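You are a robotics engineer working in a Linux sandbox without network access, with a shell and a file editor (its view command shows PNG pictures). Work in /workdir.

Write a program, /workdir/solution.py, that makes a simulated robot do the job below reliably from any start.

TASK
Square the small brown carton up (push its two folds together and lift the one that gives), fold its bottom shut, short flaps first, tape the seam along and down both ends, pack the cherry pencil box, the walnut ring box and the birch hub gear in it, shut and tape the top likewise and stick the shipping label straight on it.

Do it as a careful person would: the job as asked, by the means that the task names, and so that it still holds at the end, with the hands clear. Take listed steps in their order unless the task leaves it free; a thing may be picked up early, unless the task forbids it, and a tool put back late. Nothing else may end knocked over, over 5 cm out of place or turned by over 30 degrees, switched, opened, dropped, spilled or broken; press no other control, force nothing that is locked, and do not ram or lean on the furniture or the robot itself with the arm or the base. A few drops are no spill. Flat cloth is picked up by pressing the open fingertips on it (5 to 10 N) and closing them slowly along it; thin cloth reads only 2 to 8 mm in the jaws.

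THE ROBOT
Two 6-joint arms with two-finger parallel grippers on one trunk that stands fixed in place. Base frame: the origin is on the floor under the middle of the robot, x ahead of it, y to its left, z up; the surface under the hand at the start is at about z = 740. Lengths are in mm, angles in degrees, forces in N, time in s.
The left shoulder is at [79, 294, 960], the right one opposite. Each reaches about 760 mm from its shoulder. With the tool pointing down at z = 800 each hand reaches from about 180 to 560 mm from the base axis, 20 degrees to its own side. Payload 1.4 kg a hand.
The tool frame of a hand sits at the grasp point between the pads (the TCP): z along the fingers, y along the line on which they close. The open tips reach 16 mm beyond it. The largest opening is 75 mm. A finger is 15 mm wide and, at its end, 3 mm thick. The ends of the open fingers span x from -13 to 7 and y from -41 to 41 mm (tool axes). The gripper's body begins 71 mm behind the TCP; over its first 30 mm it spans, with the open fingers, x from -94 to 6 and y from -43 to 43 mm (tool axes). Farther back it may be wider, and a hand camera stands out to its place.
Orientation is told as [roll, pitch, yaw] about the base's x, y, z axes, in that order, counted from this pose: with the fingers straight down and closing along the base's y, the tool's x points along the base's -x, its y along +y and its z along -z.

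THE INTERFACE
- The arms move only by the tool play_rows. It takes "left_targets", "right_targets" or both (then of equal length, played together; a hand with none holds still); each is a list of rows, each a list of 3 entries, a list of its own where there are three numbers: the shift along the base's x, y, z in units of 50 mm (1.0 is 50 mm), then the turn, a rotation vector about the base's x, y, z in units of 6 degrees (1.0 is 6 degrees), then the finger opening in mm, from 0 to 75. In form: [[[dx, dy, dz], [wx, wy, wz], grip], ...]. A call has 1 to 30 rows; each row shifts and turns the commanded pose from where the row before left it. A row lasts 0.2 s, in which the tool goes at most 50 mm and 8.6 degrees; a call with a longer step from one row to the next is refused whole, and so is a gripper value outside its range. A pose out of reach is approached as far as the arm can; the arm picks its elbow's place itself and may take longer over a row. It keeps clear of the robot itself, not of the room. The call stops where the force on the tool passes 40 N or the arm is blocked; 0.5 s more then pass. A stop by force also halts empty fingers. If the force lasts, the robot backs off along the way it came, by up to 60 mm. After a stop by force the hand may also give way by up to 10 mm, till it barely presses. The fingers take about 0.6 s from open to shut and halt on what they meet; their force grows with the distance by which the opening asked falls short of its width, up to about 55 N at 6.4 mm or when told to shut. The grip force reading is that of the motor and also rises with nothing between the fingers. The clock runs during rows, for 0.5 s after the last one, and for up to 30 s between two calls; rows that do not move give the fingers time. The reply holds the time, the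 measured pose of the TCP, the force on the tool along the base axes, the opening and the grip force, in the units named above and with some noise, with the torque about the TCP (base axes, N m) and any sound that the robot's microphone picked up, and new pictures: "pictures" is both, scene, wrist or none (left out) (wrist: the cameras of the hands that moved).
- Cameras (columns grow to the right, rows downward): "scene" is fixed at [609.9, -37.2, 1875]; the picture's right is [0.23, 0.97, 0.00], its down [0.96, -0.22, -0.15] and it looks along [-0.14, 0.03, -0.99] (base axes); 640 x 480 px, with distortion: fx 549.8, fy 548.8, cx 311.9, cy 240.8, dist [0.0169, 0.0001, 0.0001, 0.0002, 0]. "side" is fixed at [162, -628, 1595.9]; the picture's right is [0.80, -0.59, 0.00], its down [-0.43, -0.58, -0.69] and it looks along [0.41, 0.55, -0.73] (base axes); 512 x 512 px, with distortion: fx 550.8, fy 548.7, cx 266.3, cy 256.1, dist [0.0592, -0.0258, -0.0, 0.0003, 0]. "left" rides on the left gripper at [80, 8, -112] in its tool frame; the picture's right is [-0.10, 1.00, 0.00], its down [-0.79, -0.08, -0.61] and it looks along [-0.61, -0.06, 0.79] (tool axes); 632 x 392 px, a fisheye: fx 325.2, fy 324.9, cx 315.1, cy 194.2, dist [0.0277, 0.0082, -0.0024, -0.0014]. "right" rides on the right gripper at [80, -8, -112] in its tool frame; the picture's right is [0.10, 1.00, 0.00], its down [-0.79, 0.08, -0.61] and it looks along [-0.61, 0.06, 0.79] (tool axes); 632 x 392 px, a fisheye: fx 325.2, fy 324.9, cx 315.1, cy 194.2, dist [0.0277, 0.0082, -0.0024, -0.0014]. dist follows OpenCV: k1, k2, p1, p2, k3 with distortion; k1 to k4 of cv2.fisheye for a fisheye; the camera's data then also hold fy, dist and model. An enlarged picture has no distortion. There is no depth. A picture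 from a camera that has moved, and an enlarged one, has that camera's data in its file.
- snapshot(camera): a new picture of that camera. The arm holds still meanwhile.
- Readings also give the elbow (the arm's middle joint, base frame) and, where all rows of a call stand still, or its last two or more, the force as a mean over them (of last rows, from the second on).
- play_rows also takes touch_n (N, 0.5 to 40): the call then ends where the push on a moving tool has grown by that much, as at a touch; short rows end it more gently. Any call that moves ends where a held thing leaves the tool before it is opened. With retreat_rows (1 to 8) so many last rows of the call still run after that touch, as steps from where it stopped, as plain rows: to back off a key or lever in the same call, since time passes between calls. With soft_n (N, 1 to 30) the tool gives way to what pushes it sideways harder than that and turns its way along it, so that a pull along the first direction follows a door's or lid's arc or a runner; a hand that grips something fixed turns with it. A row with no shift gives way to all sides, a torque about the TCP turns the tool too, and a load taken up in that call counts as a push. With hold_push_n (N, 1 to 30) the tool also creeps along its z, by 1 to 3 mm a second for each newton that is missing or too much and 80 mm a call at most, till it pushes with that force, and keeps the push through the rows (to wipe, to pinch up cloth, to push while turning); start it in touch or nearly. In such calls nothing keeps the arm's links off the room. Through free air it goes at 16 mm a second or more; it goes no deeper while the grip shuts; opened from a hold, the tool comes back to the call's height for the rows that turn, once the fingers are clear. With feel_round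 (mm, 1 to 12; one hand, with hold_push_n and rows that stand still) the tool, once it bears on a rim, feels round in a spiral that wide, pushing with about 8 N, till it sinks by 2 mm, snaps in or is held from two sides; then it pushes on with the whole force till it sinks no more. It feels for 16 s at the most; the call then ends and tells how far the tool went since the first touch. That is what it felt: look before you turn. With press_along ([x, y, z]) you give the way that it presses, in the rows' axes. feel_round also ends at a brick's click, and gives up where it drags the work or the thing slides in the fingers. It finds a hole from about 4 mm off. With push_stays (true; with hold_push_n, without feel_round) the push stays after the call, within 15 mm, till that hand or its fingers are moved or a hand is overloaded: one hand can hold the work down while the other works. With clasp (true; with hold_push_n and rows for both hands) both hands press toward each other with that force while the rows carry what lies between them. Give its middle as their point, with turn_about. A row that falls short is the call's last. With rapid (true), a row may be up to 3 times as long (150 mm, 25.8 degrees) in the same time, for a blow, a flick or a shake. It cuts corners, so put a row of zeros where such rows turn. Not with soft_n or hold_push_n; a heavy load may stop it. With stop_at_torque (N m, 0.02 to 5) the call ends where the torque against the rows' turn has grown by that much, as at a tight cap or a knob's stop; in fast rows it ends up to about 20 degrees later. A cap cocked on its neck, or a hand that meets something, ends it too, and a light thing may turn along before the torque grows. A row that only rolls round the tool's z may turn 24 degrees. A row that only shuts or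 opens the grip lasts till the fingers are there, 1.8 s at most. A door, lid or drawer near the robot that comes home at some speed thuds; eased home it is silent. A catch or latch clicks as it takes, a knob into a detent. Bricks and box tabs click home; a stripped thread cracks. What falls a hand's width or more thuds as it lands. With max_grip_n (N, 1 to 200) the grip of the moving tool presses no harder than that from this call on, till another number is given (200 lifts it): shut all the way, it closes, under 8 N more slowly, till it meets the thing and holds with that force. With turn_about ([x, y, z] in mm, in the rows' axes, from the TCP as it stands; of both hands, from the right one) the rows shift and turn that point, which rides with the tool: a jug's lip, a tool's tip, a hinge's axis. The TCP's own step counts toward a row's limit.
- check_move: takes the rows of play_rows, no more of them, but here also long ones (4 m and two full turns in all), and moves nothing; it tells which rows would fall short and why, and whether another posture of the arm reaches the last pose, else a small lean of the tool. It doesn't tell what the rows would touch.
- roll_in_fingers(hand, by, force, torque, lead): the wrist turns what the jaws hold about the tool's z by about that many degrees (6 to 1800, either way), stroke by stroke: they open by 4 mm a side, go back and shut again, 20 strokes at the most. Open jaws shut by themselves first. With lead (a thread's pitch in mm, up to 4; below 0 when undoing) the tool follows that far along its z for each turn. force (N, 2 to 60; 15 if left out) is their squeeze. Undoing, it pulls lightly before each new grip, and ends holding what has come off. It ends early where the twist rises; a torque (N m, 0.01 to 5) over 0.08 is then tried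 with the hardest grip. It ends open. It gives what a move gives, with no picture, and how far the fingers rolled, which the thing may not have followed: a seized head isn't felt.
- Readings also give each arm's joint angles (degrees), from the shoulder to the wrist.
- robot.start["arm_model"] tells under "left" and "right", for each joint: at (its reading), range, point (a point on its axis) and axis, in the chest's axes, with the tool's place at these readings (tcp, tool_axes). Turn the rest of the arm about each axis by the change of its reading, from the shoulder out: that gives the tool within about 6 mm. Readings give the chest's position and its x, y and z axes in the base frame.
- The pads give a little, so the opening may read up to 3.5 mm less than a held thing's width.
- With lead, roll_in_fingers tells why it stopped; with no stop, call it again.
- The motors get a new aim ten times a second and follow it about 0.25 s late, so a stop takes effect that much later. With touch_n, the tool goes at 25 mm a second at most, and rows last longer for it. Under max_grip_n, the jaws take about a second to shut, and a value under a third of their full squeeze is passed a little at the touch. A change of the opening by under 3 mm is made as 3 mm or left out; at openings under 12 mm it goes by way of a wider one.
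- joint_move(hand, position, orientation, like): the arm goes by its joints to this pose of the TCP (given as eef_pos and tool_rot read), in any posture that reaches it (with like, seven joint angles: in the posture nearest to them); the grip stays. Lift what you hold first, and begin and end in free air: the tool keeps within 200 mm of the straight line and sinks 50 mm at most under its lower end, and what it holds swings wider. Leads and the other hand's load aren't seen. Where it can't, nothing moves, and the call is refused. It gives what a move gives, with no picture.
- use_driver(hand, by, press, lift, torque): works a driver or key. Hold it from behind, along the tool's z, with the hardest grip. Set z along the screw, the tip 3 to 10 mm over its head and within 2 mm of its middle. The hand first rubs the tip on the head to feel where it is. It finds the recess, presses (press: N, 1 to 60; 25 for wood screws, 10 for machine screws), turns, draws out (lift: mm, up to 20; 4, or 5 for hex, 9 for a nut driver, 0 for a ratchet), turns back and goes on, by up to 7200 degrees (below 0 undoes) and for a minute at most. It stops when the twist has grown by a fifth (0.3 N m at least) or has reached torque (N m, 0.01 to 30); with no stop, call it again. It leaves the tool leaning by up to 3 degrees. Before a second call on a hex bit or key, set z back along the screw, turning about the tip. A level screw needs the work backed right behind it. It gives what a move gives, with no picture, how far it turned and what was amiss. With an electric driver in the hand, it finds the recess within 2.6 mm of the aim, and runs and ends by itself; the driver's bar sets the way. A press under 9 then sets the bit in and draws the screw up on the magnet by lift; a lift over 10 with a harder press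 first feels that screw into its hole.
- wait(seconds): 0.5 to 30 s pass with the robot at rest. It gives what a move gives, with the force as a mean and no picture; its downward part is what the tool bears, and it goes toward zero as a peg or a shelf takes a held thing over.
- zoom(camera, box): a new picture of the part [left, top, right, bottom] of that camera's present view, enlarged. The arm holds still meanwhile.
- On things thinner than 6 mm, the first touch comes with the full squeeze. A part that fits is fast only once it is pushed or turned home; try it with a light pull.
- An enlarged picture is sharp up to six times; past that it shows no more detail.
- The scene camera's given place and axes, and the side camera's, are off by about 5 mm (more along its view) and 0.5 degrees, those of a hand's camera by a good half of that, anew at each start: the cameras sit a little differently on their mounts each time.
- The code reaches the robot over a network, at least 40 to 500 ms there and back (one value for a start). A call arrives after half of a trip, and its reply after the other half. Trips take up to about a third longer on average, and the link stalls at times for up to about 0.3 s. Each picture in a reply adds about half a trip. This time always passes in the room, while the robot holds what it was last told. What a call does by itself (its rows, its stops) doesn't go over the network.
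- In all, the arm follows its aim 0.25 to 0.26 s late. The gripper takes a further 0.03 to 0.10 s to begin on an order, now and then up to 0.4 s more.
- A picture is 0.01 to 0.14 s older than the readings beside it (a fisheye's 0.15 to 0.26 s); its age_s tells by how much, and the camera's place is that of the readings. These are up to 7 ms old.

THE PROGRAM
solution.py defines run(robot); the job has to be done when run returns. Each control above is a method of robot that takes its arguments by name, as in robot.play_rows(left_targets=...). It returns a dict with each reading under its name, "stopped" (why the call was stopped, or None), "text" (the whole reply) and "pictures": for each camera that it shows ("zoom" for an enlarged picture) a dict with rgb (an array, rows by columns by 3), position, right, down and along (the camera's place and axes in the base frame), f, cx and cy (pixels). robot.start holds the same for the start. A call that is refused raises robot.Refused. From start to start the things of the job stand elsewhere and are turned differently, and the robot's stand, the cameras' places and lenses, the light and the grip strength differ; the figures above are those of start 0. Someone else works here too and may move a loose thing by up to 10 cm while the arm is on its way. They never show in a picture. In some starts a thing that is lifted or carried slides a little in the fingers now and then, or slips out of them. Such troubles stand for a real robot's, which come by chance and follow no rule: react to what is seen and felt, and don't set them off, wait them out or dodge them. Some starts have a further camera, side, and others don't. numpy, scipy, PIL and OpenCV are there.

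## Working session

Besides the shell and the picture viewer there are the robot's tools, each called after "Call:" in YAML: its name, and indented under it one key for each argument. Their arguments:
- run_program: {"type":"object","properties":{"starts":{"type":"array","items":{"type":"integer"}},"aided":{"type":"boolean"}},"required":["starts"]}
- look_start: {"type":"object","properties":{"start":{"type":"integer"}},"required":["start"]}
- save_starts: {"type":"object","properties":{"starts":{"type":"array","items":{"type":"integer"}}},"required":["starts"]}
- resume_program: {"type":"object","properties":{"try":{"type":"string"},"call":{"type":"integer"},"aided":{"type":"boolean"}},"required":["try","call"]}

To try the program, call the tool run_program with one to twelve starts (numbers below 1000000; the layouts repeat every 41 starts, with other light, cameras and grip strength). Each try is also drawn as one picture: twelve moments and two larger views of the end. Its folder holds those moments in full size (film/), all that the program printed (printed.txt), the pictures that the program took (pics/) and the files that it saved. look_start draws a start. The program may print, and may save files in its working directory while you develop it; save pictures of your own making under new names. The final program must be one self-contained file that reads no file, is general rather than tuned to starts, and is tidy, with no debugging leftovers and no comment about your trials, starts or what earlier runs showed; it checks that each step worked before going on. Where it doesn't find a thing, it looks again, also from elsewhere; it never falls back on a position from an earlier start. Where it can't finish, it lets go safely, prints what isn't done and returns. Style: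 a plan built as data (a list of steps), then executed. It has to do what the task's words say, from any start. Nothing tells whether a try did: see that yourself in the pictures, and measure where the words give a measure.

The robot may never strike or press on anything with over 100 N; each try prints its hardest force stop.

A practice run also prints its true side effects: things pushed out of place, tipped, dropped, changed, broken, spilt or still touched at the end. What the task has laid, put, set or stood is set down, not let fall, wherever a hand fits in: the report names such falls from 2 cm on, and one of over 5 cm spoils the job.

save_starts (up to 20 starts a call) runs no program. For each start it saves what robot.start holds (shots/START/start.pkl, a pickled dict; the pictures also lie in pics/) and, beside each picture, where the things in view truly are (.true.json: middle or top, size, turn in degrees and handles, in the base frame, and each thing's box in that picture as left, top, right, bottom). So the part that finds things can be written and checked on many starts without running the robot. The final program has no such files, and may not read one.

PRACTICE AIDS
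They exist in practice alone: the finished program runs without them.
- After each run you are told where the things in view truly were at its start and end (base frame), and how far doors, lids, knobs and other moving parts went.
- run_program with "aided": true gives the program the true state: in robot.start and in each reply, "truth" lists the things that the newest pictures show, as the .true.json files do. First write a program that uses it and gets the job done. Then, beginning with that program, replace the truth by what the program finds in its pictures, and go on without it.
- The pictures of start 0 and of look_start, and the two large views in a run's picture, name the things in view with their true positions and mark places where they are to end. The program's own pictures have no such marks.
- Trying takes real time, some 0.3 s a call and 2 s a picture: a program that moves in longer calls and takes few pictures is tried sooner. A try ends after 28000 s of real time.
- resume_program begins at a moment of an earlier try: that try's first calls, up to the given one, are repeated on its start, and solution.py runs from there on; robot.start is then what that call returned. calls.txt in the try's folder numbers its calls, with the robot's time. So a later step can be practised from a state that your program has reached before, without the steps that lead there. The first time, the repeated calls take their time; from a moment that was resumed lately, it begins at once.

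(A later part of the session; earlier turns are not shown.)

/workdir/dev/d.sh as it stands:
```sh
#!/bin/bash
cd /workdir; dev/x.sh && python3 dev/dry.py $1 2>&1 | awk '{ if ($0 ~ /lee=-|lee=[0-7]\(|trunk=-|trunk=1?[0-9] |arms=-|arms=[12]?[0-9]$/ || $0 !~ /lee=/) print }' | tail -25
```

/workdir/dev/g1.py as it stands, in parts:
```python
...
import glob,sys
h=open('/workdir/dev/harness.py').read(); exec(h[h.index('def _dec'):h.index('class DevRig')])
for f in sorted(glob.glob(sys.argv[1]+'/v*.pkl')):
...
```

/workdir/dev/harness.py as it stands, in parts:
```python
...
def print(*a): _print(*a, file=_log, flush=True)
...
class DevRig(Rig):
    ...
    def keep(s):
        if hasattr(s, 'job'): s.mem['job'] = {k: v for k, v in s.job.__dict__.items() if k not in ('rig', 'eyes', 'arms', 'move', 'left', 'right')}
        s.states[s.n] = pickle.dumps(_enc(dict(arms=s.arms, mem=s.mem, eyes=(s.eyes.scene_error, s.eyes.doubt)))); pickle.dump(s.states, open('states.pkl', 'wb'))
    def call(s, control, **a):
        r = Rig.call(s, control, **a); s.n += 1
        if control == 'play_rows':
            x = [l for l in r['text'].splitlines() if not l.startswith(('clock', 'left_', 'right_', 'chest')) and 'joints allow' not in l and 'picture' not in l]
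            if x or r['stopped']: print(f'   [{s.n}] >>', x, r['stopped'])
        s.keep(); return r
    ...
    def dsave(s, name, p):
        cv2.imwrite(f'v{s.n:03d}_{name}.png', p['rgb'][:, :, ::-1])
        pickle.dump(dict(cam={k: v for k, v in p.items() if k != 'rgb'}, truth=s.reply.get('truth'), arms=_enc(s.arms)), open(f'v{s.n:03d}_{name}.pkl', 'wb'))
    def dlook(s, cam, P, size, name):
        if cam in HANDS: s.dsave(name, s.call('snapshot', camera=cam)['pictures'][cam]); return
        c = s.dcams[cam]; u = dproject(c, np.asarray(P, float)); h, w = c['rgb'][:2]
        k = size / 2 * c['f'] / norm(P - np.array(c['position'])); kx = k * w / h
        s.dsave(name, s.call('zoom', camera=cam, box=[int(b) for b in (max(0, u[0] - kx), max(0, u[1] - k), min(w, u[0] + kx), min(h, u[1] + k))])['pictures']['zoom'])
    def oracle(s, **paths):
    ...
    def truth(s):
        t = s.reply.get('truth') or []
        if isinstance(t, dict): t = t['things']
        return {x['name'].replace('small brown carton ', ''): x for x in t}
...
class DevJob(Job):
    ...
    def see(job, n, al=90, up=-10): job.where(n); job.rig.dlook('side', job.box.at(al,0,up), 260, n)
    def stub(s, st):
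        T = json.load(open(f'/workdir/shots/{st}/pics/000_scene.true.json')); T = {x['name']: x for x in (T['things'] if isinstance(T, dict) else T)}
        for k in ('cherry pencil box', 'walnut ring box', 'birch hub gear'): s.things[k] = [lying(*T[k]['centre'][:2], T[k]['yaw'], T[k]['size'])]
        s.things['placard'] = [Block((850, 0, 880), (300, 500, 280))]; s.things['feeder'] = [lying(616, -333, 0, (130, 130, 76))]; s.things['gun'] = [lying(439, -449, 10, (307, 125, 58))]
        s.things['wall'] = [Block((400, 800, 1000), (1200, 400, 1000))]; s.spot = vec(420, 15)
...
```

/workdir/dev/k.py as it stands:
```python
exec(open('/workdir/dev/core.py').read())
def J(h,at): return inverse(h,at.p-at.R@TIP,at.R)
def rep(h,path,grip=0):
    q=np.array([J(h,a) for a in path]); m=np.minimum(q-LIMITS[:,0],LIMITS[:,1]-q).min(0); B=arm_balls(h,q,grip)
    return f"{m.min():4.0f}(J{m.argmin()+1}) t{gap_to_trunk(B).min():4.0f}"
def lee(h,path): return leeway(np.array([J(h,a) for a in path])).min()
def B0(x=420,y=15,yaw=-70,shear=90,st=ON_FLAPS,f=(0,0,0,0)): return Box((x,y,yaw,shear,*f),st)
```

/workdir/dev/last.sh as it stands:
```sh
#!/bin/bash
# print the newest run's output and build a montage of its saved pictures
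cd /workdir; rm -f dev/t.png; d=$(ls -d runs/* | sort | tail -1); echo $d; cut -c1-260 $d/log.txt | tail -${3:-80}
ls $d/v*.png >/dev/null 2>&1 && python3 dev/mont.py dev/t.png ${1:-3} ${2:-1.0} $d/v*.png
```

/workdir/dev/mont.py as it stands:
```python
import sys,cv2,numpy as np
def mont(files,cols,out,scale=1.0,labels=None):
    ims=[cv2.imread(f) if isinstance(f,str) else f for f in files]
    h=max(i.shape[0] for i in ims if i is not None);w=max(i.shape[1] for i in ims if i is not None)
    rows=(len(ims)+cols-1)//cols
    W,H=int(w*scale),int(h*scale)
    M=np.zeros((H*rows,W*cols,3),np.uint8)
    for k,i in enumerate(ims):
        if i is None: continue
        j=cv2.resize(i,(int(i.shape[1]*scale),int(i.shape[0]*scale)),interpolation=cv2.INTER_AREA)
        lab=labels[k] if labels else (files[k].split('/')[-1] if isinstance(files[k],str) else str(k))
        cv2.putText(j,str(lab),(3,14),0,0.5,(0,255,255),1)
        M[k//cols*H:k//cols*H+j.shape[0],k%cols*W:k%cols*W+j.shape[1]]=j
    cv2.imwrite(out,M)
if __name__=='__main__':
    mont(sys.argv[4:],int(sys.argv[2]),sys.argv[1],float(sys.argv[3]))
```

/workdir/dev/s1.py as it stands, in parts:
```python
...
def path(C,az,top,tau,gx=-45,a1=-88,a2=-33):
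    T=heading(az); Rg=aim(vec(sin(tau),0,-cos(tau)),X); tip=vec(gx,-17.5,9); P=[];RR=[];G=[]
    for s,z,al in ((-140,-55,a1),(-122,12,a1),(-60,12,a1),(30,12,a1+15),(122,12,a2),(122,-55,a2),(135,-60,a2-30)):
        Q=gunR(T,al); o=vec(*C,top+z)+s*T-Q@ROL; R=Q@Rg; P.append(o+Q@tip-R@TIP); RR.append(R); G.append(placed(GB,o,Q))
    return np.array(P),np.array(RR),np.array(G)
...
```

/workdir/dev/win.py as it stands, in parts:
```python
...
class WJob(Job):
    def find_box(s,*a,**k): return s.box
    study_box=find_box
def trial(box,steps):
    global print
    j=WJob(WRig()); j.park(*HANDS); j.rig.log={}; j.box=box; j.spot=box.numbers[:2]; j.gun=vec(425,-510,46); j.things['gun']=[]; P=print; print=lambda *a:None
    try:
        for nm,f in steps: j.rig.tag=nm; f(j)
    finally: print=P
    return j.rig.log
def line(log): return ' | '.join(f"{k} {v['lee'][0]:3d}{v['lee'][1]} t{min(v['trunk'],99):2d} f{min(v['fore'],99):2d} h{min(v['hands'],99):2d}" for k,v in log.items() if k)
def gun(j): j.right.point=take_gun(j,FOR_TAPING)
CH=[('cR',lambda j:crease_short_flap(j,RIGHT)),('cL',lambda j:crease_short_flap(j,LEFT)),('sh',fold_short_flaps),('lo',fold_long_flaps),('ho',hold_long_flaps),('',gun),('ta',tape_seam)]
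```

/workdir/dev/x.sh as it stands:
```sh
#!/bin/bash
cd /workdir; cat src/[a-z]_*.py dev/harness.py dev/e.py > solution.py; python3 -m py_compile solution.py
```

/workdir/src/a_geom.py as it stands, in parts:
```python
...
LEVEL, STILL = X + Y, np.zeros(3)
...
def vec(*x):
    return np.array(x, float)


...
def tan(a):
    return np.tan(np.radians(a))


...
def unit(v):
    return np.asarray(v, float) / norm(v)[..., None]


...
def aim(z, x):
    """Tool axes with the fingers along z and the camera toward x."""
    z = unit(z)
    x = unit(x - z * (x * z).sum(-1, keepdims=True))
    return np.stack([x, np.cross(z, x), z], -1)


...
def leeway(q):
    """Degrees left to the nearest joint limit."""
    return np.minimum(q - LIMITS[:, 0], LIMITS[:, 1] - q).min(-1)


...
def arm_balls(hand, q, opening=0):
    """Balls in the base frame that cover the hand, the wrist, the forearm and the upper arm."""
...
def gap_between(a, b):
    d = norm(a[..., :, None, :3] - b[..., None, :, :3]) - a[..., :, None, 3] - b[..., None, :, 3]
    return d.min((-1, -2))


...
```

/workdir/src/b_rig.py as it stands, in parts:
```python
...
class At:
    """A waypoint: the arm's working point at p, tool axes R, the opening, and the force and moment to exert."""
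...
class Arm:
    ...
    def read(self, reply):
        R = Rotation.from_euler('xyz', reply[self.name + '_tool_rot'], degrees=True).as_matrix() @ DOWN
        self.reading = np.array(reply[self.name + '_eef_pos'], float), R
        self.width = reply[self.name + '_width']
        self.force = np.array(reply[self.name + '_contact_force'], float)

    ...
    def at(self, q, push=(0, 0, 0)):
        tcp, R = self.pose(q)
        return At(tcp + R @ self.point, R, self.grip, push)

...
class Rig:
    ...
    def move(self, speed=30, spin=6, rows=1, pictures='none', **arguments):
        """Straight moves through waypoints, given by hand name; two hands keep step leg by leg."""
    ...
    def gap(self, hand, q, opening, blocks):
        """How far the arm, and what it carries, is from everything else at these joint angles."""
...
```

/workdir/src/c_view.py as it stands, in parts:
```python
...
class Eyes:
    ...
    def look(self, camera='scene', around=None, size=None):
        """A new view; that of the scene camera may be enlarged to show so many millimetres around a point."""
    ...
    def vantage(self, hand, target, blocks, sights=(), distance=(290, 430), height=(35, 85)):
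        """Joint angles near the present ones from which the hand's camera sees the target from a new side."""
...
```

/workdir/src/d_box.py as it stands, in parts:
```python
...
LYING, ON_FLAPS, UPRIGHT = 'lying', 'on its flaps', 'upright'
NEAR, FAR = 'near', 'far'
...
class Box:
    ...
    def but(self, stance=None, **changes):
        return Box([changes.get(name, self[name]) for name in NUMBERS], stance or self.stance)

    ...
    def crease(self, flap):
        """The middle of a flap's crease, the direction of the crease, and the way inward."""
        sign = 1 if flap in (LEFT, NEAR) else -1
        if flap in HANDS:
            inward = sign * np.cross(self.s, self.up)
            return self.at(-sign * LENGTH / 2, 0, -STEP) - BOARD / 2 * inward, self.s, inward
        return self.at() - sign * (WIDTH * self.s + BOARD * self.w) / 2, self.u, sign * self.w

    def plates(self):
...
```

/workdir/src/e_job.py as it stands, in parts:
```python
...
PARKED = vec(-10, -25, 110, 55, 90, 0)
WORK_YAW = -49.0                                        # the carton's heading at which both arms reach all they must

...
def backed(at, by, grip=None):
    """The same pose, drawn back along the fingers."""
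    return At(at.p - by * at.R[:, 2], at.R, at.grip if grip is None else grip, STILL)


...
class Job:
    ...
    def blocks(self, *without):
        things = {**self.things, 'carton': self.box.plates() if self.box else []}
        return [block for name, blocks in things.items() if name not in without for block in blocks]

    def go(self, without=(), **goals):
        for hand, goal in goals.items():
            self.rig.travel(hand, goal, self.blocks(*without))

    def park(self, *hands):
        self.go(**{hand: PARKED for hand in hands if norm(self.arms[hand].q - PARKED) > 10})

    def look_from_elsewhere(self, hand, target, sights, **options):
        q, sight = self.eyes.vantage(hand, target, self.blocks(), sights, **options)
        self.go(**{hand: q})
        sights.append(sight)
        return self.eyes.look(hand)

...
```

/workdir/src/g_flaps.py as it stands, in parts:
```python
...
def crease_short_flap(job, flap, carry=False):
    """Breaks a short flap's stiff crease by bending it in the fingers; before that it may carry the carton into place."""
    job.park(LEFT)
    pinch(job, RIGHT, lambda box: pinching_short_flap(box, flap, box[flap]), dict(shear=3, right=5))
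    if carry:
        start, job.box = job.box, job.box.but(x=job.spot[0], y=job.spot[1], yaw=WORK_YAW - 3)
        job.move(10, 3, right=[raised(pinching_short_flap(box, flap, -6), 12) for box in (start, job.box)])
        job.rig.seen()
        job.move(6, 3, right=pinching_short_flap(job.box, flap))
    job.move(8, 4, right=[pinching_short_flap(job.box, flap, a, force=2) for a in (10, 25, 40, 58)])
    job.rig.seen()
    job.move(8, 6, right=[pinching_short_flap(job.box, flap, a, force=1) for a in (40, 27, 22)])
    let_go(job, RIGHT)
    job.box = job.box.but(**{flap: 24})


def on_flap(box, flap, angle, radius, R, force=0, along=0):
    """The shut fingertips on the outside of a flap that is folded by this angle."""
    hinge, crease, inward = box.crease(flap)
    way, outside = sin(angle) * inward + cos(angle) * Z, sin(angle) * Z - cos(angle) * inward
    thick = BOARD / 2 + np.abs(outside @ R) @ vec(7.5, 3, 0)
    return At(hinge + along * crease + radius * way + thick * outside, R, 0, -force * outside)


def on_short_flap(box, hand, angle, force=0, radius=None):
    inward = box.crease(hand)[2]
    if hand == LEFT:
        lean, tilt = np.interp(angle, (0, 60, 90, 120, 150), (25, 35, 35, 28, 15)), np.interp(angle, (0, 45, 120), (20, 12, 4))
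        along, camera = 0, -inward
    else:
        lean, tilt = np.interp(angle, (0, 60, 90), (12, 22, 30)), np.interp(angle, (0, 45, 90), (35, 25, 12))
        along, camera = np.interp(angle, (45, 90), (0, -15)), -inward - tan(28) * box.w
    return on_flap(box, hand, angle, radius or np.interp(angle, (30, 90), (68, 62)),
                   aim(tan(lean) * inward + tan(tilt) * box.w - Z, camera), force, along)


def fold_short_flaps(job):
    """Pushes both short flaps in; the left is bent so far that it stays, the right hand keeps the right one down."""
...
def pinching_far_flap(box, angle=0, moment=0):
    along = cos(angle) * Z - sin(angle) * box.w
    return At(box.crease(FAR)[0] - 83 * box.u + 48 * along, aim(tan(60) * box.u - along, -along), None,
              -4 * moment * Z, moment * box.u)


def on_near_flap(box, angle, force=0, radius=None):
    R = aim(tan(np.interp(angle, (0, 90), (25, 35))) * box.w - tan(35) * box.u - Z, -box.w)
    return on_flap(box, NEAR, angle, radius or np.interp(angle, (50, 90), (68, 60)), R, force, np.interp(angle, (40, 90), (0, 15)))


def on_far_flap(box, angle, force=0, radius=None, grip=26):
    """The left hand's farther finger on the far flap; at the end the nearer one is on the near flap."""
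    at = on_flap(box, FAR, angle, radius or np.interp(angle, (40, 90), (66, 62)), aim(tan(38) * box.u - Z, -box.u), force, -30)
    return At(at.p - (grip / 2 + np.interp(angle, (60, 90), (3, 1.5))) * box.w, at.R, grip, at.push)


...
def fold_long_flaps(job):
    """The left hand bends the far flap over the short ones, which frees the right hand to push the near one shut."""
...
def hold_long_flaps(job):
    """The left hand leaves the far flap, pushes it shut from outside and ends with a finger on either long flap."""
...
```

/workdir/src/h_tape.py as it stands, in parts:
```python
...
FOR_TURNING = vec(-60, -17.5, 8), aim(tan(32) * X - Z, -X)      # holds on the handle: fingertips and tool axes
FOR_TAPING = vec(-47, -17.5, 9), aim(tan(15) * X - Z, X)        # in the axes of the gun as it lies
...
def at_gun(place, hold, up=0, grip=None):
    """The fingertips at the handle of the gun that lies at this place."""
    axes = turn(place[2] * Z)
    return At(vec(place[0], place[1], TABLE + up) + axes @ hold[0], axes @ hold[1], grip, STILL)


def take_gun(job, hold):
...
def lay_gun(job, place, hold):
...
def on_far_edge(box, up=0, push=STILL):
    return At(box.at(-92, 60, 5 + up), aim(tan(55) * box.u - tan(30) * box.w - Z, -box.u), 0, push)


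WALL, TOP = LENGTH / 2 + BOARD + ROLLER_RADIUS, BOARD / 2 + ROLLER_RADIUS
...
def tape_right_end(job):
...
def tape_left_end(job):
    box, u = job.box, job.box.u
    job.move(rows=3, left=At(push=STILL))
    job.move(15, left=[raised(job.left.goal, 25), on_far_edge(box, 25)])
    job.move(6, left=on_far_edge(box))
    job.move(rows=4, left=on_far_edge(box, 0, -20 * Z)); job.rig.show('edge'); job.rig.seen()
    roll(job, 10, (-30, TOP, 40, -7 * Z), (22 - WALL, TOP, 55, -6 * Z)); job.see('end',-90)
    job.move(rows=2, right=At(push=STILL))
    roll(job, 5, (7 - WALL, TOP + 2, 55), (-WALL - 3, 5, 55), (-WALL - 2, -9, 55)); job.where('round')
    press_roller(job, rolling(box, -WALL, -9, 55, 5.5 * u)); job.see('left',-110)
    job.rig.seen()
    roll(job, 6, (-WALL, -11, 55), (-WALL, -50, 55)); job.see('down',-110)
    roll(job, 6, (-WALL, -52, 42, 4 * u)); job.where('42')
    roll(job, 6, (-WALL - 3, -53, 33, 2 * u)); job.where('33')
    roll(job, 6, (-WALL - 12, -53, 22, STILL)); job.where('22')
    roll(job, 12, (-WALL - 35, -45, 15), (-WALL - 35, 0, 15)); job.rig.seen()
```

```bash
cd /workdir
cat > /tmp/a.py <<'E'
exec(open('/workdir/dev/win.py').read())
boxes=[B0(x,y,yaw,f=(90,90,0,0)) for x,y,yaw in ((415,-70,-32),(400,-60,-48))]
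res=[]
for lean in (15,20,25,30):
 for tilt in (8,12,16,20,25):
  for al in (-15,-5,5,15):
   for ca in (0,15,28,45):
    le=[];g=[];h=[]
    for b in boxes:
        inw=b.crease(RIGHT)[2]; at=on_flap(b,RIGHT,92,62,aim(tan(lean)*inw+tan(tilt)*b.w-Z,-inw-tan(ca)*b.w),0,al); q=J(RIGHT,at); B=arm_balls(RIGHT,q); le.append(leeway(q))
        P=b.plates(); g.append(min(P[5].gap(B),P[7].gap(B)))
        h.append(min(gap_between(B,arm_balls(LEFT,J(LEFT,a))) for a in (on_short_flap(b,LEFT,92),on_short_flap(b,LEFT,156),pinching_far_flap(b,44))))
    res.append((int(min(min(le)-3,min(g),min(h)-8)),int(min(le)),int(min(g)),int(min(h)),lean,tilt,al,ca))
for r in sorted(res,reverse=True)[:8]: print(r)
print([r for r in res if r[4:]==(30,12,-15,28)])
boxes=[b.but(far=42) for b in boxes]
for a,rad in ((-20,115),(-14,68),(25,68),(60,66),(92,60)):
  res=[]
  for lw in (25,32,40,48):
   for lu in (15,25,35):
    le=[];h=[]
    for b in boxes:
        q=J(RIGHT,on_flap(b,NEAR,a,rad,aim(tan(lw)*b.w-tan(lu)*b.u-Z,-b.w),0,np.interp(a,(40,90),(0,15)))); B=arm_balls(RIGHT,q); le.append(leeway(q))
        h.append(min(gap_between(B,arm_balls(LEFT,J(LEFT,x),26)) for x in ([pinching_far_flap(b,44)]+([on_far_flap(b,20),on_far_flap(b,90)] if a>90 else []))))
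    res.append((lw,lu,int(min(le)),int(min(h)),int(b.plates()[7].gap(B))))
  print(a,res)
E
time python3 /tmp/a.py
```

```text
Traceback (most recent call last):
  File "/tmp/a.py", line 1, in <module>
    exec(open('/workdir/dev/win.py').read())
    ~~~~^^^^^^^^^^^^^^^^^^^^^^^^^^^^^^^^^^^^
  File "<string>", line 38, in <module>
NameError: name 'tape_seam' is not defined

real	0m0.702s
user	0m0.655s
sys	0m0.139s
```

```bash
cd /workdir; sed -i "s/('ta',tape_seam)/('ta',lambda j:(tape_right_end(j),tape_left_end(j)))/; s/    study_box=find_box/    study_box=find_box\n    see=where=lambda *a: None/" dev/win.py; time python3 /tmp/a.py
```

```text
(13, 22, 18, 21, 20, 25, 15, 45)
(12, 15, 19, 33, 25, 25, 15, 45)
(12, 15, 18, 23, 20, 20, 5, 45)
(11, 16, 11, 22, 25, 25, 15, 28)
(11, 14, 27, 24, 20, 20, 15, 45)
(9, 16, 9, 33, 25, 25, 5, 45)
(9, 16, 9, 23, 20, 20, -5, 45)
(8, 23, 8, 21, 20, 25, 5, 45)
[(-10, -7, 8, 40, 30, 12, -15, 28)]
-20 [(25, 15, 7, 124, 154), (25, 25, -2, 125, 154), (25, 35, -13, 126, 153), (32, 15, 14, 124, 155), (32, 25, 4, 125, 155), (32, 35, -7, 126, 154), (40, 15, 22, 124, 155), (40, 25, 11, 125, 155), (40, 35, 0, 126, 155), (48, 15, 30, 124, 155), (48, 25, 20, 125, 155), (48, 35, 8, 126, 155)]
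-14 [(25, 15, 18, 110, 123), (25, 25, 8, 113, 118), (25, 35, -3, 114, 108), (32, 15, 25, 111, 123), (32, 25, 15, 113, 123), (32, 35, 3, 114, 118), (40, 15, 34, 112, 124), (40, 25, 24, 113, 123), (40, 35, 12, 114, 123), (48, 15, 43, 113, 124), (48, 25, 34, 113, 124), (48, 35, 22, 114, 124)]
25 [(25, 15, 18, 94, 76), (25, 25, 8, 98, 76), (25, 35, -3, 100, 76), (32, 15, 27, 94, 75), (32, 25, 17, 98, 76), (32, 35, 5, 100, 76), (40, 15, 38, 94, 75), (40, 25, 28, 98, 75), (40, 35, 16, 100, 76), (48, 15, 48, 94, 75), (48, 25, 41, 98, 75), (48, 35, 29, 100, 76)]
60 [(25, 15, 23, 96, 39), (25, 25, 13, 98, 39), (25, 35, 0, 99, 35), (32, 15, 33, 96, 42), (32, 25, 23, 97, 41), (32, 35, 10, 99, 40), (40, 15, 45, 95, 45), (40, 25, 35, 98, 45), (40, 35, 23, 98, 43), (48, 15, 50, 95, 46), (48, 25, 43, 98, 46), (48, 35, 36, 99, 45)]
92 [(25, 15, 29, 8, 22), (25, 25, 18, 28, 19), (25, 35, 4, 38, 8), (32, 15, 39, 10, 30), (32, 25, 28, 28, 27), (32, 35, 15, 38, 16), (40, 15, 51, 15, 40), (40, 25, 41, 31, 36), (40, 35, 28, 38, 26), (48, 15, 49, 20, 48), (48, 25, 42, 36, 46), (48, 35, 36, 37, 38)]
real	0m2.106s
user	0m2.225s
sys	0m0.071s
```

```bash
cd /workdir; python3 - <<'E'
s=open('src/g_flaps.py').read()
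s=s.replace("""        lean, tilt = np.interp(angle, (0, 60, 90), (12, 22, 30)), np.interp(angle, (0, 45, 90), (35, 25, 12))
        along, camera = np.interp(angle, (45, 90), (0, -15)), -inward - tan(28) * box.w""","""        lean, tilt = np.interp(angle, (0, 60, 90), (12, 20, 24)), np.interp(angle, (0, 45, 90), (35, 28, 24))
        along, camera = np.interp(angle, (45, 90), (0, 14)), -inward - tan(np.interp(angle, (0, 90), (36, 44))) * box.w""")
s=s.replace("""    R = aim(tan(np.interp(angle, (0, 90), (25, 35))) * box.w - tan(35) * box.u - Z, -box.w)""","""    R = aim(tan(np.interp(angle, (0, 90), (33, 40))) * box.w - tan(np.interp(angle, (0, 90), (18, 28))) * box.u - Z, -box.w)""")
s=s.replace("yaw=WORK_YAW - 3)","yaw=WORK_YAW)")
open('src/g_flaps.py','w').write(s)
s=open('src/e_job.py').read()
s=s.replace("WORK_YAW = -49.0 ","WORK_YAW = -39.0 ")
open('src/e_job.py','w').write(s)
s=open('src/h_tape.py').read()
s=s.replace("aim(tan(55) * box.u - tan(30) * box.w - Z, -box.u)","aim(tan(52) * box.u - tan(36) * box.w - Z, -box.u)").replace("(-30, TOP, 40, -7 * Z), (22 - WALL, TOP, 55, -6 * Z)","(-30, TOP, 25, -7 * Z), (22 - WALL, TOP, 50, -6 * Z)")
open('src/h_tape.py','w').write(s)
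E
cat > /tmp/a.py <<'E'
exec(open('/workdir/dev/win.py').read())
for st in (ON_FLAPS,UPRIGHT):
  for x,y in ((410,-50),(430,-80),(460,-60)):
    for yaw in (-48,-40,-32):
        print(st[:4],x,y,yaw,line(trial(B0(x,y,yaw,st=st),CH)))
E
time python3 /tmp/a.py
```

```text
on i 410 -50 -48 cR  38r3 t53 f99 h99 | cL  38r5 t55 f99 h99 | sh  21l4 t61 f59 h28 | lo  26r4 t52 f99 h98 | ho  31l3 t50 f99 h36 | ta  31r5 t47 f54 h25
on i 410 -50 -40 cR  36r3 t54 f99 h99 | cL  30r5 t55 f99 h99 | sh  16l4 t63 f58 h28 | lo  20r4 t50 f99 h98 | ho  33l3 t50 f99 h36 | ta  37r5 t29 f67 h25
on i 410 -50 -32 cR  36r3 t56 f99 h99 | cL  24r5 t54 f99 h99 | sh   8l4 t65 f50 h28 | lo  13r4 t49 f99 h98 | ho  26r4 t52 f99 h36 | ta  36r3 t21 f76 h25
on i 430 -80 -48 cR  37r3 t54 f99 h99 | cL  33r5 t56 f99 h99 | sh  19l4 t64 f59 h28 | lo  23r4 t54 f99 h98 | ho  28l4 t53 f99 h36 | ta  35r5 t54 f64 h25
on i 430 -80 -40 cR  36r3 t55 f99 h99 | cL  27r5 t55 f99 h99 | sh  12l4 t66 f54 h28 | lo  16r4 t53 f99 h98 | ho  30r4 t53 f99 h36 | ta  39r5 t47 f69 h25
on i 430 -80 -32 cR  36r3 t57 f99 h99 | cL  22r5 t54 f99 h99 | sh   4l4 t68 f39 h28 | lo   8r4 t52 f99 h98 | ho  19r4 t55 f99 h36 | ta  29r3 t44 f79 h25
on i 460 -60 -48 cR  46r3 t57 f99 h99 | cL  34r5 t58 f99 h99 | sh  20r4 t64 f59 h28 | lo  20r4 t56 f99 h98 | ho  24l4 t53 f99 h36 | ta  38r5 t56 f61 h22
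on i 460 -60 -40 cR  45r3 t58 f99 h99 | cL  28r5 t58 f99 h99 | sh   9r4 t66 f54 h28 | lo  11r4 t54 f99 h98 | ho  29l4 t54 f99 h36 | ta  38r3 t55 f66 h25
on i 460 -60 -32 cR  45r3 t59 f99 h99 | cL  22r5 t57 f99 h99 | sh -10r3 t67 f40 h28 | lo  -4r4 t53 f99 h98 | ho  17r4 t55 f99 h36 | ta  16r3 t53 f74 h25
upri 410 -50 -48 cR  29r4 t56 f99 h99 | cL  38r5 t57 f99 h99 | sh  37r6 t62 f59 h28 | lo  24l3 t54 f99 h98 | ho  19l3 t53 f99 h36 | ta  31r5 t38 f63 h25
upri 410 -50 -40 cR  27r4 t57 f99 h99 | cL  30r5 t57 f99 h99 | sh  29r6 t63 f58 h28 | lo  24l3 t52 f99 h98 | ho  21l3 t53 f99 h36 | ta  34r4 t29 f67 h25
upri 410 -50 -32 cR  25r4 t58 f99 h99 | cL  24r5 t56 f99 h99 | sh  21r6 t65 f55 h28 | lo  22l3 t51 f99 h98 | ho  26l3 t44 f99 h36 | ta  27r3 t21 f76 h25
upri 430 -80 -48 cR  28r4 t56 f99 h99 | cL  33r5 t57 f99 h99 | sh  32r6 t65 f59 h28 | lo  33l3 t57 f99 h98 | ho  26l3 t56 f99 h36 | ta  35r5 t43 f64 h25
upri 430 -80 -40 cR  26r4 t58 f99 h99 | cL  27r5 t56 f99 h99 | sh  24r6 t66 f58 h28 | lo  27r6 t55 f99 h98 | ho  28l3 t56 f99 h36 | ta  30r3 t40 f69 h25
upri 430 -80 -32 cR  25r4 t59 f99 h99 | cL  22r5 t55 f99 h99 | sh  16r6 t68 f49 h28 | lo  18r6 t54 f99 h98 | ho  33l3 t54 f99 h36 | ta  22r3 t40 f79 h25
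upri 460 -60 -48 cR  33r4 t59 f99 h99 | cL  34r5 t60 f99 h99 | sh  34r6 t65 f59 h28 | lo  34l3 t58 f99 h98 | ho  27l3 t57 f99 h36 | ta  38r5 t57 f63 h25
upri 460 -60 -40 cR  31r4 t60 f99 h99 | cL  28r5 t59 f99 h99 | sh  26r6 t66 f57 h28 | lo  28r4 t56 f99 h98 | ho  28l3 t57 f99 h36 | ta  31r4 t55 f66 h25
upri 460 -60 -32 cR  30r4 t62 f99 h99 | cL  22r5 t58 f99 h99 | sh  18r6 t67 f45 h28 | lo  18r4 t55 f99 h98 | ho  32l3 t58 f99 h36 | ta  24r4 t53 f74 h25
real	0m4.886s
user	0m4.951s
sys	0m0.091s
```

```bash
cd /workdir; python3 - <<'E'
s=open('dev/harness.py').read()
s=s.replace("    def stub(s, st):","""    def true(job, name):
        if 'DRY' in globals(): return None
        job.rig.call('snapshot', camera='scene'); x = job.rig.truth()[name]; print('   true', name, x['centre'], x['yaw'], x.get('tilt')); return vec(x['centre'][0] - 4.3, x['centre'][1] + .3, x['yaw'])
    def truegun(job):
        p = job.true('red tape gun'); job.gun = job.gun if p is None else p
    def stub(s, st):""")
open('dev/harness.py','w').write(s)
E
cat > dev/e.py <<'E'
def exp(robot):
    j = DevJob(robot,('056_start22',72)); b=j.rig; j.sk=False; j.spot=vec(432,-55)
    crease_short_flap(j,RIGHT,True); crease_short_flap(j,LEFT,True); fold_short_flaps(j); fold_long_flaps(j); hold_long_flaps(j); print('HELD',b.n)
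    j.truegun(); take_gun(j,FOR_TURNING); lay_gun(j,vec(425,-510,46),FOR_TURNING); j.park(RIGHT); j.truegun(); j.right.point=take_gun(j,FOR_TAPING); b.keep(); print('READY',b.n)
    tape_right_end(j); tape_left_end(j)
    j.move(rows=3,left=At(push=STILL)); j.move(15,left=backed(j.left.goal,70))
    j.park(LEFT); j.go(right=at_gun(j.gun,FOR_TAPING,130)); print('TAPED',b.n)
    b.dlook('scene',j.box.at(),300,'all'); b.dlook('side',j.box.at(90,0,-20),160,'r')
    for h,sg in ((LEFT,-1),):
        q,_=j.eyes.vantage(h,j.box.at(-113,0,-20),j.blocks(),distance=(200,280),height=(25,45),sights=[unit(-j.box.u-.6*Z),unit(j.box.w-.6*Z),unit(-j.box.w-.6*Z)]); j.go(left=q); b.dlook(LEFT,0,0,'l')
E
dev/d.sh
```

```text
(no output)
```

Call:
resume_program:
  try: "056_start22"
  call: 72
  aided: true

```text
start 22: the program ran to its end; ended at 270 s after 85 calls; force stops 0; side effects: order carton back bottom is still touched; order carton front bottom is still touched; picture: runs/060_start22/film.png
truly, at the start (base frame, mm): small brown carton middle [445.0, 52.0, 742.0], turned -90.0 degrees; cherry pencil box middle [417.0, 385.0, 757.0], turned -13.0 degrees; small brown carton inside top [400.0, 52.0, 818.0], turned -90.0 degrees; walnut ring box middle [461.0, 268.0, 760.0], turned 17.0 degrees; birch hub gear middle [591.0, 228.0, 754.0], turned -50.0 degrees; shipping label middle [590.0, -333.0, 815.0], turned -90.0 degrees; small brown carton back bottom flap middle [356.0, -98.0, 751.0], turned to 0.0 degrees (shut 90.0, open 0.0); small brown carton right bottom flap middle [360.0, -133.0, 744.0], turned to -0.0 degrees (shut 90.0, open 0.0); small brown carton front bottom flap middle [356.0, 52.0, 742.0], turned to 0.0 degrees (shut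 90.0, open 0.0); small brown carton back wall middle [445.0, -98.0, 751.0], turned to 178.0 degrees (shut 90.0, open 0.0); small brown carton left bottom flap middle [360.0, 87.0, 748.0], turned to 0.0 degrees (shut 90.0, open 0.0); small brown carton right wall middle [445.0, -133.0, 744.0], turned to 2.0 degrees (shut 90.0, open 0.0); small brown carton left wall middle [445.0, 87.0, 748.0], turned to 2.0 degrees (shut 90.0, open 0.0); small brown carton back top flap middle [534.0, -98.0, 751.0], turned to 0.0 degrees (shut 90.0, open 0.0); small brown carton right top flap middle [530.0, -133.0, 744.0], turned to -0.0 degrees (shut 90.0, open 0.0); small brown carton front top flap middle [534.0, 52.0, 742.0], turned to 0.0 degrees (shut 90.0, open 0.0)
truly, at the end (base frame, mm): small brown carton middle [382.0, -101.0, 866.0], turned -40.0 degrees; cherry pencil box middle [417.0, 385.0, 757.0], turned -13.0 degrees; small brown carton inside top [431.0, -42.0, 911.0], turned -40.0 degrees; walnut ring box middle [461.0, 268.0, 760.0], turned 17.0 degrees; birch hub gear middle [591.0, 228.0, 754.0], turned -50.0 degrees; shipping label middle [590.0, -333.0, 815.0], turned -90.0 degrees; small brown carton left bottom flap middle [376.0, 2.0, 913.0], turned to 90.0 degrees (shut 90.0, open 0.0); small brown carton front bottom flap middle [406.0, -71.0, 917.0], turned to 90.3 degrees (shut 90.0, open 0.0); small brown carton back bottom flap middle [461.0, -16.0, 917.0], turned to 90.3 degrees (shut 90.0, open 0.0); small brown carton right bottom flap middle [491.0, -90.0, 913.0], turned to 90.0 degrees (shut 90.0, open 0.0); small brown carton left wall middle [348.0, 28.0, 866.0], turned to 87.5 degrees (shut 90.0, open 0.0); small brown carton back wall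 middle [485.0, 13.0, 866.0], turned to 92.5 degrees (shut 90.0, open 0.0); small brown carton right wall middle [520.0, -115.0, 866.0], turned to 87.5 degrees (shut 90.0, open 0.0); small brown carton left top flap middle [347.0, 29.0, 781.0], turned to -1.2 degrees (shut 90.0, open 0.0); small brown carton front top flap middle [383.0, -100.0, 778.0], turned to 1.9 degrees (shut 90.0, open 0.0); small brown carton back top flap middle [485.0, 14.0, 778.0], turned to -0.6 degrees (shut 90.0, open 0.0)
truly, parts that move: small brown carton back bottom flap turns from 90 (shut) to 0 (open) degrees: 0 at the start, -17.8 to 90.3 on the way, 90.3 at the end; small brown carton right bottom flap turns from 90 (shut) to 0 (open) degrees: -0 at the start, -5.6 to 105.6 on the way, 90 at the end; small brown carton front bottom flap turns from 90 (shut) to 0 (open) degrees: 0 at the start, -1.8 to 90.3 on the way, 90.3 at the end; small brown carton back wall turns from 90 (shut) to 0 (open) degrees: 178 at the start, 45 to 178 on the way, 92.5 at the end; small brown carton left bottom flap turns from 90 (shut) to 0 (open) degrees: 0 at the start, -6.1 to 163.3 on the way, 90 at the end; small brown carton right wall turns from 90 (shut) to 0 (open) degrees: 2 at the start, 2 to 135 on the way, 87.5 at the end; small brown carton left wall turns from 90 (shut) to 0 (open) degrees: 2 at the start, 2 to 135 on the way, 87.5 at the end; small brown carton back top flap turns from 90 (shut) to 0 (open) degrees: 0 at the start, -1.3 to 3.9 on the way, -0.6 at the end
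```

```bash
cd /workdir; dev/last.sh 3 0.8 120 | sed 's/ [bflr]tf=[-0-9]*//g; s/ bw=[0-9]*//; s/ rw=[0-9]*//; s/tips.*//'
```

```text
runs/060_start22
[77] fit True [401.9  10.1 -97.8  93.3   2.   -0.1   0.5  -5.2] d=[-0.3  0.1 -0.3  0.3] cnt=[[245, 227], [91, 68]] |s|=2.1 err [-4.3  1.2  0.5] 0.2 
    C [330.0, 15.0, 866.0] yaw -98.0 tilt 90 bbf=-5 fbf=1 lbf=2 rbf=1 lw=93
    C [381.0, -127.0, 876.0] yaw -32.0 tilt 91 bbf=-5 fbf=1 lbf=1 rbf=-6 lw=85
    C [382.0, -121.0, 869.0] yaw -24.0 tilt 85 bbf=-11 fbf=9 lbf=1 rbf=51 lw=79
[91] fit True [424.5 -70.1 -28.8  83.    1.1  24.3   1.1  -8.2] d=[ -7.5 -15.1  10.2 -10.3] cnt=[[227, 209], [75, 69]] |s|=4.0 err [-5.1 -0.2  0.5] 0.2 
    C [385.0, -132.0, 866.0] yaw -29.0 tilt 90 bbf=-8 fbf=1 lbf=1 rbf=23 lw=83
    C [376.0, -110.0, 874.0] yaw -38.0 tilt 91 bbf=-8 fbf=1 lbf=-6 rbf=23 lw=82
    C [388.0, -109.0, 869.0] yaw -43.0 tilt 87 bbf=-8 fbf=-1 lbf=52 rbf=23 lw=86
[107] fit True [428.9 -58.9 -41.2  84.7  22.5  24.5  -1.4  -8.5] d=[-3.1 -3.9 -2.2  1.7] cnt=[[226, 208], [129, 121], [124, 90]] |s|=2.8 err [-4.5  0.3  0.5] -0.2 
    C [378.0, -112.0, 866.0] yaw -41.0 tilt 90 bbf=-8 fbf=-2 lbf=22 rbf=23 lw=85
    C [381.0, -110.0, 866.0] yaw -41.0 tilt 90 bbf=-8 fbf=-2 lbf=95 rbf=105 lw=88
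    C [375.0, -100.0, 866.0] yaw -41.0 tilt 90 bbf=-8 fbf=-1 lbf=163 rbf=104 lw=87
[118] fit True [421.3 -41.5 -41.4  88.8  88.6  90.5  -1.4  -8.5] d=[-7.6 17.4 -0.1  4.1] cnt=[[222, 184], [139, 124]] |s|=2.7 err [-5.4  1.1  0.5] -0.4 
    C [375.0, -99.0, 866.0] yaw -41.0 tilt 90 bbf=-8 fbf=-1 lbf=99 rbf=99 lw=87
    C [381.0, -98.0, 866.0] yaw -40.0 tilt 90 bbf=43 fbf=-1 lbf=88 rbf=97 lw=87
[128] fit True [428.6 -42.  -40.4  88.1  89.2  86.3  -1.5  45. ] d=[ 7.3 -0.5  1.  -0.7] cnt=[[236, 205], [115, 99]] |s|=0.8 err [-3.8 -0.6  0.5] -0.4 
    C [381.0, -98.0, 866.0] yaw -40.0 tilt 90 bbf=44 fbf=-1 lbf=88 rbf=88 lw=88
    C [383.0, -97.0, 867.0] yaw -39.0 tilt 90 bbf=45 fbf=26 lbf=88 rbf=88 lw=88
    C [384.0, -98.0, 866.0] yaw -40.0 tilt 90 bbf=45 fbf=55 lbf=88 rbf=88 lw=88
    C [384.0, -98.0, 866.0] yaw -40.0 tilt 90 bbf=45 fbf=79 lbf=89 rbf=89 lw=88
    C [384.0, -98.0, 866.0] yaw -40.0 tilt 90 bbf=45 fbf=90 lbf=90 rbf=90 lw=88
[145] fit True [429.9 -42.2 -40.   88.9  89.8  90.   90.3  22.3] d=[ 1.3 -0.2  0.4  0.8] cnt=[[139, 122], [105, 101]] |s|=1.1 err [-3.4 -0.9  0.5] 0.0 
    C [383.0, -99.0, 866.0] yaw -40.0 tilt 90 bbf=24 fbf=90 lbf=90 rbf=90 lw=87
    C [381.0, -101.0, 866.0] yaw -40.0 tilt 90 bbf=52 fbf=90 lbf=90 rbf=90 lw=87
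    C [381.0, -101.0, 866.0] yaw -40.0 tilt 90 bbf=90 fbf=90 lbf=90 rbf=90 lw=87
[156] fit True [430.2 -44.3 -39.9  87.5  89.8  89.9  91.   90.8] d=[ 0.3 -2.1  0.1 -1.3] cnt=[[163, 163], [138, 132]] |s|=2.2 err [-3.3  0.1  0.5] 0.1 
    C [382.0, -101.0, 866.0] yaw -40.0 tilt 90 bbf=90 fbf=90 lbf=90 rbf=90 lw=88
HELD 156
  ~~~^^^^^^^
  File "solution.py", line 1379, in exp
    j.truegun(); take_gun(j,FOR_TURNING); lay_gun(j,vec(425,-510,46),FOR_TURNING); j.park(RIGHT); j.truegun(); j.right.point=take_gun(j,FOR_TAPING); b.keep(); print('READY',b.n)
    ~~~~~~~~~^^
  File "solution.py", line 1366, in truegun
    p = job.true('red tape gun'); job.gun = job.gun if p is None else p
  File "solution.py", line 1364, in true
    job.rig.call('snapshot', camera='scene'); x = job.rig.truth()[name]; print('   true', name, x['centre'], x['yaw'], x.get('tilt')); return vec(x['centre'][0] - 4.3, x['centre'][1] + .3, x['yaw'])
                                                  ~~~~~~~~~~~~~~~^^^^^^
KeyError: 'red tape gun'
```

View /workdir/dev/t.png

```text
The path /workdir/dev/t.png does not exist. Please provide a valid path.
```

```bash
cd /workdir
cat > dev/e.py <<'E'
def exp(robot):
    j = DevJob(robot,('060_start22',156)); b=j.rig; j.sk=False
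    j.park(RIGHT); P=vec(439,-449,770)
    for nm,p,sz in (('gun',P,420),('feeder',vec(600,-333,800),260),('items',vec(490,300,760),420)):
        v=j.eyes.look(around=p,size=sz); b.dsave(nm,b.reply['pictures']['zoom'])
    for nm,at in (('turn',at_gun(j.gun,FOR_TURNING,110,60)),):
        j.go(right=at); v=j.eyes.look(RIGHT); b.dsave(nm,b.reply['pictures'][RIGHT])
    for nm,p in (('g',P),('f',vec(570,-333,815))):
        v=j.look_from_elsewhere(RIGHT,p,[],distance=(230,300)); b.dsave(nm,b.reply['pictures'][RIGHT])
E
dev/d.sh
```

```text
Traceback (most recent call last):
  File "/workdir/dev/dry.py", line 18, in <module>
    G['exp'](Fake())
    ~~~~~~~~^^^^^^^^
  File "solution.py", line 1380, in exp
    v=j.eyes.look(around=p,size=sz); b.dsave(nm,b.reply['pictures']['zoom'])
                                                ~~~~~~~~~~~~~~~~~~~^^^^^^^^
KeyError: 'zoom'
```

Call:
resume_program:
  try: "060_start22"
  call: 156
  aided: true

```text
start 22: the program ran to its end; ended at 284 s after 14 calls; force stops 0; side effects: order carton back bottom is still touched; order carton front bottom is still touched; picture: runs/061_start22/film.png
truly, at the start (base frame, mm): small brown carton middle [445.0, 52.0, 742.0], turned -90.0 degrees; cherry pencil box middle [417.0, 385.0, 757.0], turned -13.0 degrees; small brown carton inside top [400.0, 52.0, 818.0], turned -90.0 degrees; walnut ring box middle [461.0, 268.0, 760.0], turned 17.0 degrees; birch hub gear middle [591.0, 228.0, 754.0], turned -50.0 degrees; shipping label middle [590.0, -333.0, 815.0], turned -90.0 degrees; small brown carton back bottom flap middle [356.0, -98.0, 751.0], turned to 0.0 degrees (shut 90.0, open 0.0); small brown carton right bottom flap middle [360.0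, -133.0, 744.0], turned to -0.0 degrees (shut 90.0, open 0.0); small brown carton front bottom flap middle [356.0, 52.0, 742.0], turned to 0.0 degrees (shut 90.0, open 0.0); small brown carton back wall middle [445.0, -98.0, 751.0], turned to 178.0 degrees (shut 90.0, open 0.0); small brown carton left bottom flap middle [360.0, 87.0, 748.0], turned to 0.0 degrees (shut 90.0, open 0.0); small brown carton right wall middle [445.0, -133.0, 744.0], turned to 2.0 degrees (shut 90.0, open 0.0); small brown carton left wall middle [445.0, 87.0, 748.0], turned to 2.0 degrees (shut 90.0, open 0.0); small brown carton back top flap middle [534.0, -98.0, 751.0], turned to 0.0 degrees (shut 90.0, open 0.0); small brown carton right top flap middle [530.0, -133.0, 744.0], turned to -0.0 degrees (shut 90.0, open 0.0); small brown carton front top flap middle [534.0, 52.0, 742.0], turned to 0.0 degrees (shut 90.0, open 0.0)
truly, at the end (base frame, mm): small brown carton middle [383.0, -100.0, 866.0], turned -40.0 degrees; cherry pencil box middle [417.0, 385.0, 757.0], turned -13.0 degrees; walnut ring box middle [461.0, 268.0, 760.0], turned 17.0 degrees; birch hub gear middle [591.0, 228.0, 754.0], turned -50.0 degrees; shipping label middle [590.0, -333.0, 815.0], turned -90.0 degrees; small brown carton left bottom flap middle [377.0, 3.0, 913.0], turned to 90.0 degrees (shut 90.0, open 0.0); small brown carton front bottom flap middle [407.0, -71.0, 917.0], turned to 90.3 degrees (shut 90.0, open 0.0); small brown carton back bottom flap middle [461.0, -15.0, 917.0], turned to 90.3 degrees (shut 90.0, open 0.0); small brown carton left wall middle [348.0, 29.0, 866.0], turned to 87.5 degrees (shut 90.0, open 0.0); small brown carton back wall middle [486.0, 14.0, 866.0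], turned to 92.5 degrees (shut 90.0, open 0.0); small brown carton right bottom flap middle [492.0, -89.0, 913.0], turned to 90.0 degrees (shut 90.0, open 0.0); red tape gun middle [439.0, -449.0, 769.0], turned 10.0 degrees; small brown carton left top flap middle [348.0, 29.0, 781.0], turned to -1.2 degrees (shut 90.0, open 0.0); small brown carton right wall middle [520.0, -115.0, 866.0], turned to 87.5 degrees (shut 90.0, open 0.0); small brown carton front top flap middle [383.0, -99.0, 778.0], turned to 1.3 degrees (shut 90.0, open 0.0); small brown carton back top flap middle [486.0, 14.0, 778.0], turned to 0.0 degrees (shut 90.0, open 0.0)
truly, parts that move: small brown carton back bottom flap turns from 90 (shut) to 0 (open) degrees: 0 at the start, -10.7 to 90.3 on the way, 90.3 at the end; small brown carton right bottom flap turns from 90 (shut) to 0 (open) degrees: -0 at the start, -5.6 to 105.6 on the way, 90 at the end; small brown carton front bottom flap turns from 90 (shut) to 0 (open) degrees: 0 at the start, -1.8 to 90.3 on the way, 90.3 at the end; small brown carton back wall turns from 90 (shut) to 0 (open) degrees: 178 at the start, 87.2 to 178 on the way, 92.5 at the end; small brown carton left bottom flap turns from 90 (shut) to 0 (open) degrees: 0 at the start, -6.1 to 163.3 on the way, 90 at the end; small brown carton right wall turns from 90 (shut) to 0 (open) degrees: 2 at the start, 2 to 92.8 on the way, 87.5 at the end; small brown carton left wall turns from 90 (shut) to 0 (open) degrees: 2 at the start, 2 to 92.8 on the way, 87.5 at the end; small brown carton back top flap turns from 90 (shut) to 0 (open) degrees: 0 at the start, -1.3 to 3.1 on the way, 0 at the end
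```

```bash
cd /workdir; dev/last.sh 3 1 120
```

```text
runs/061_start22
```

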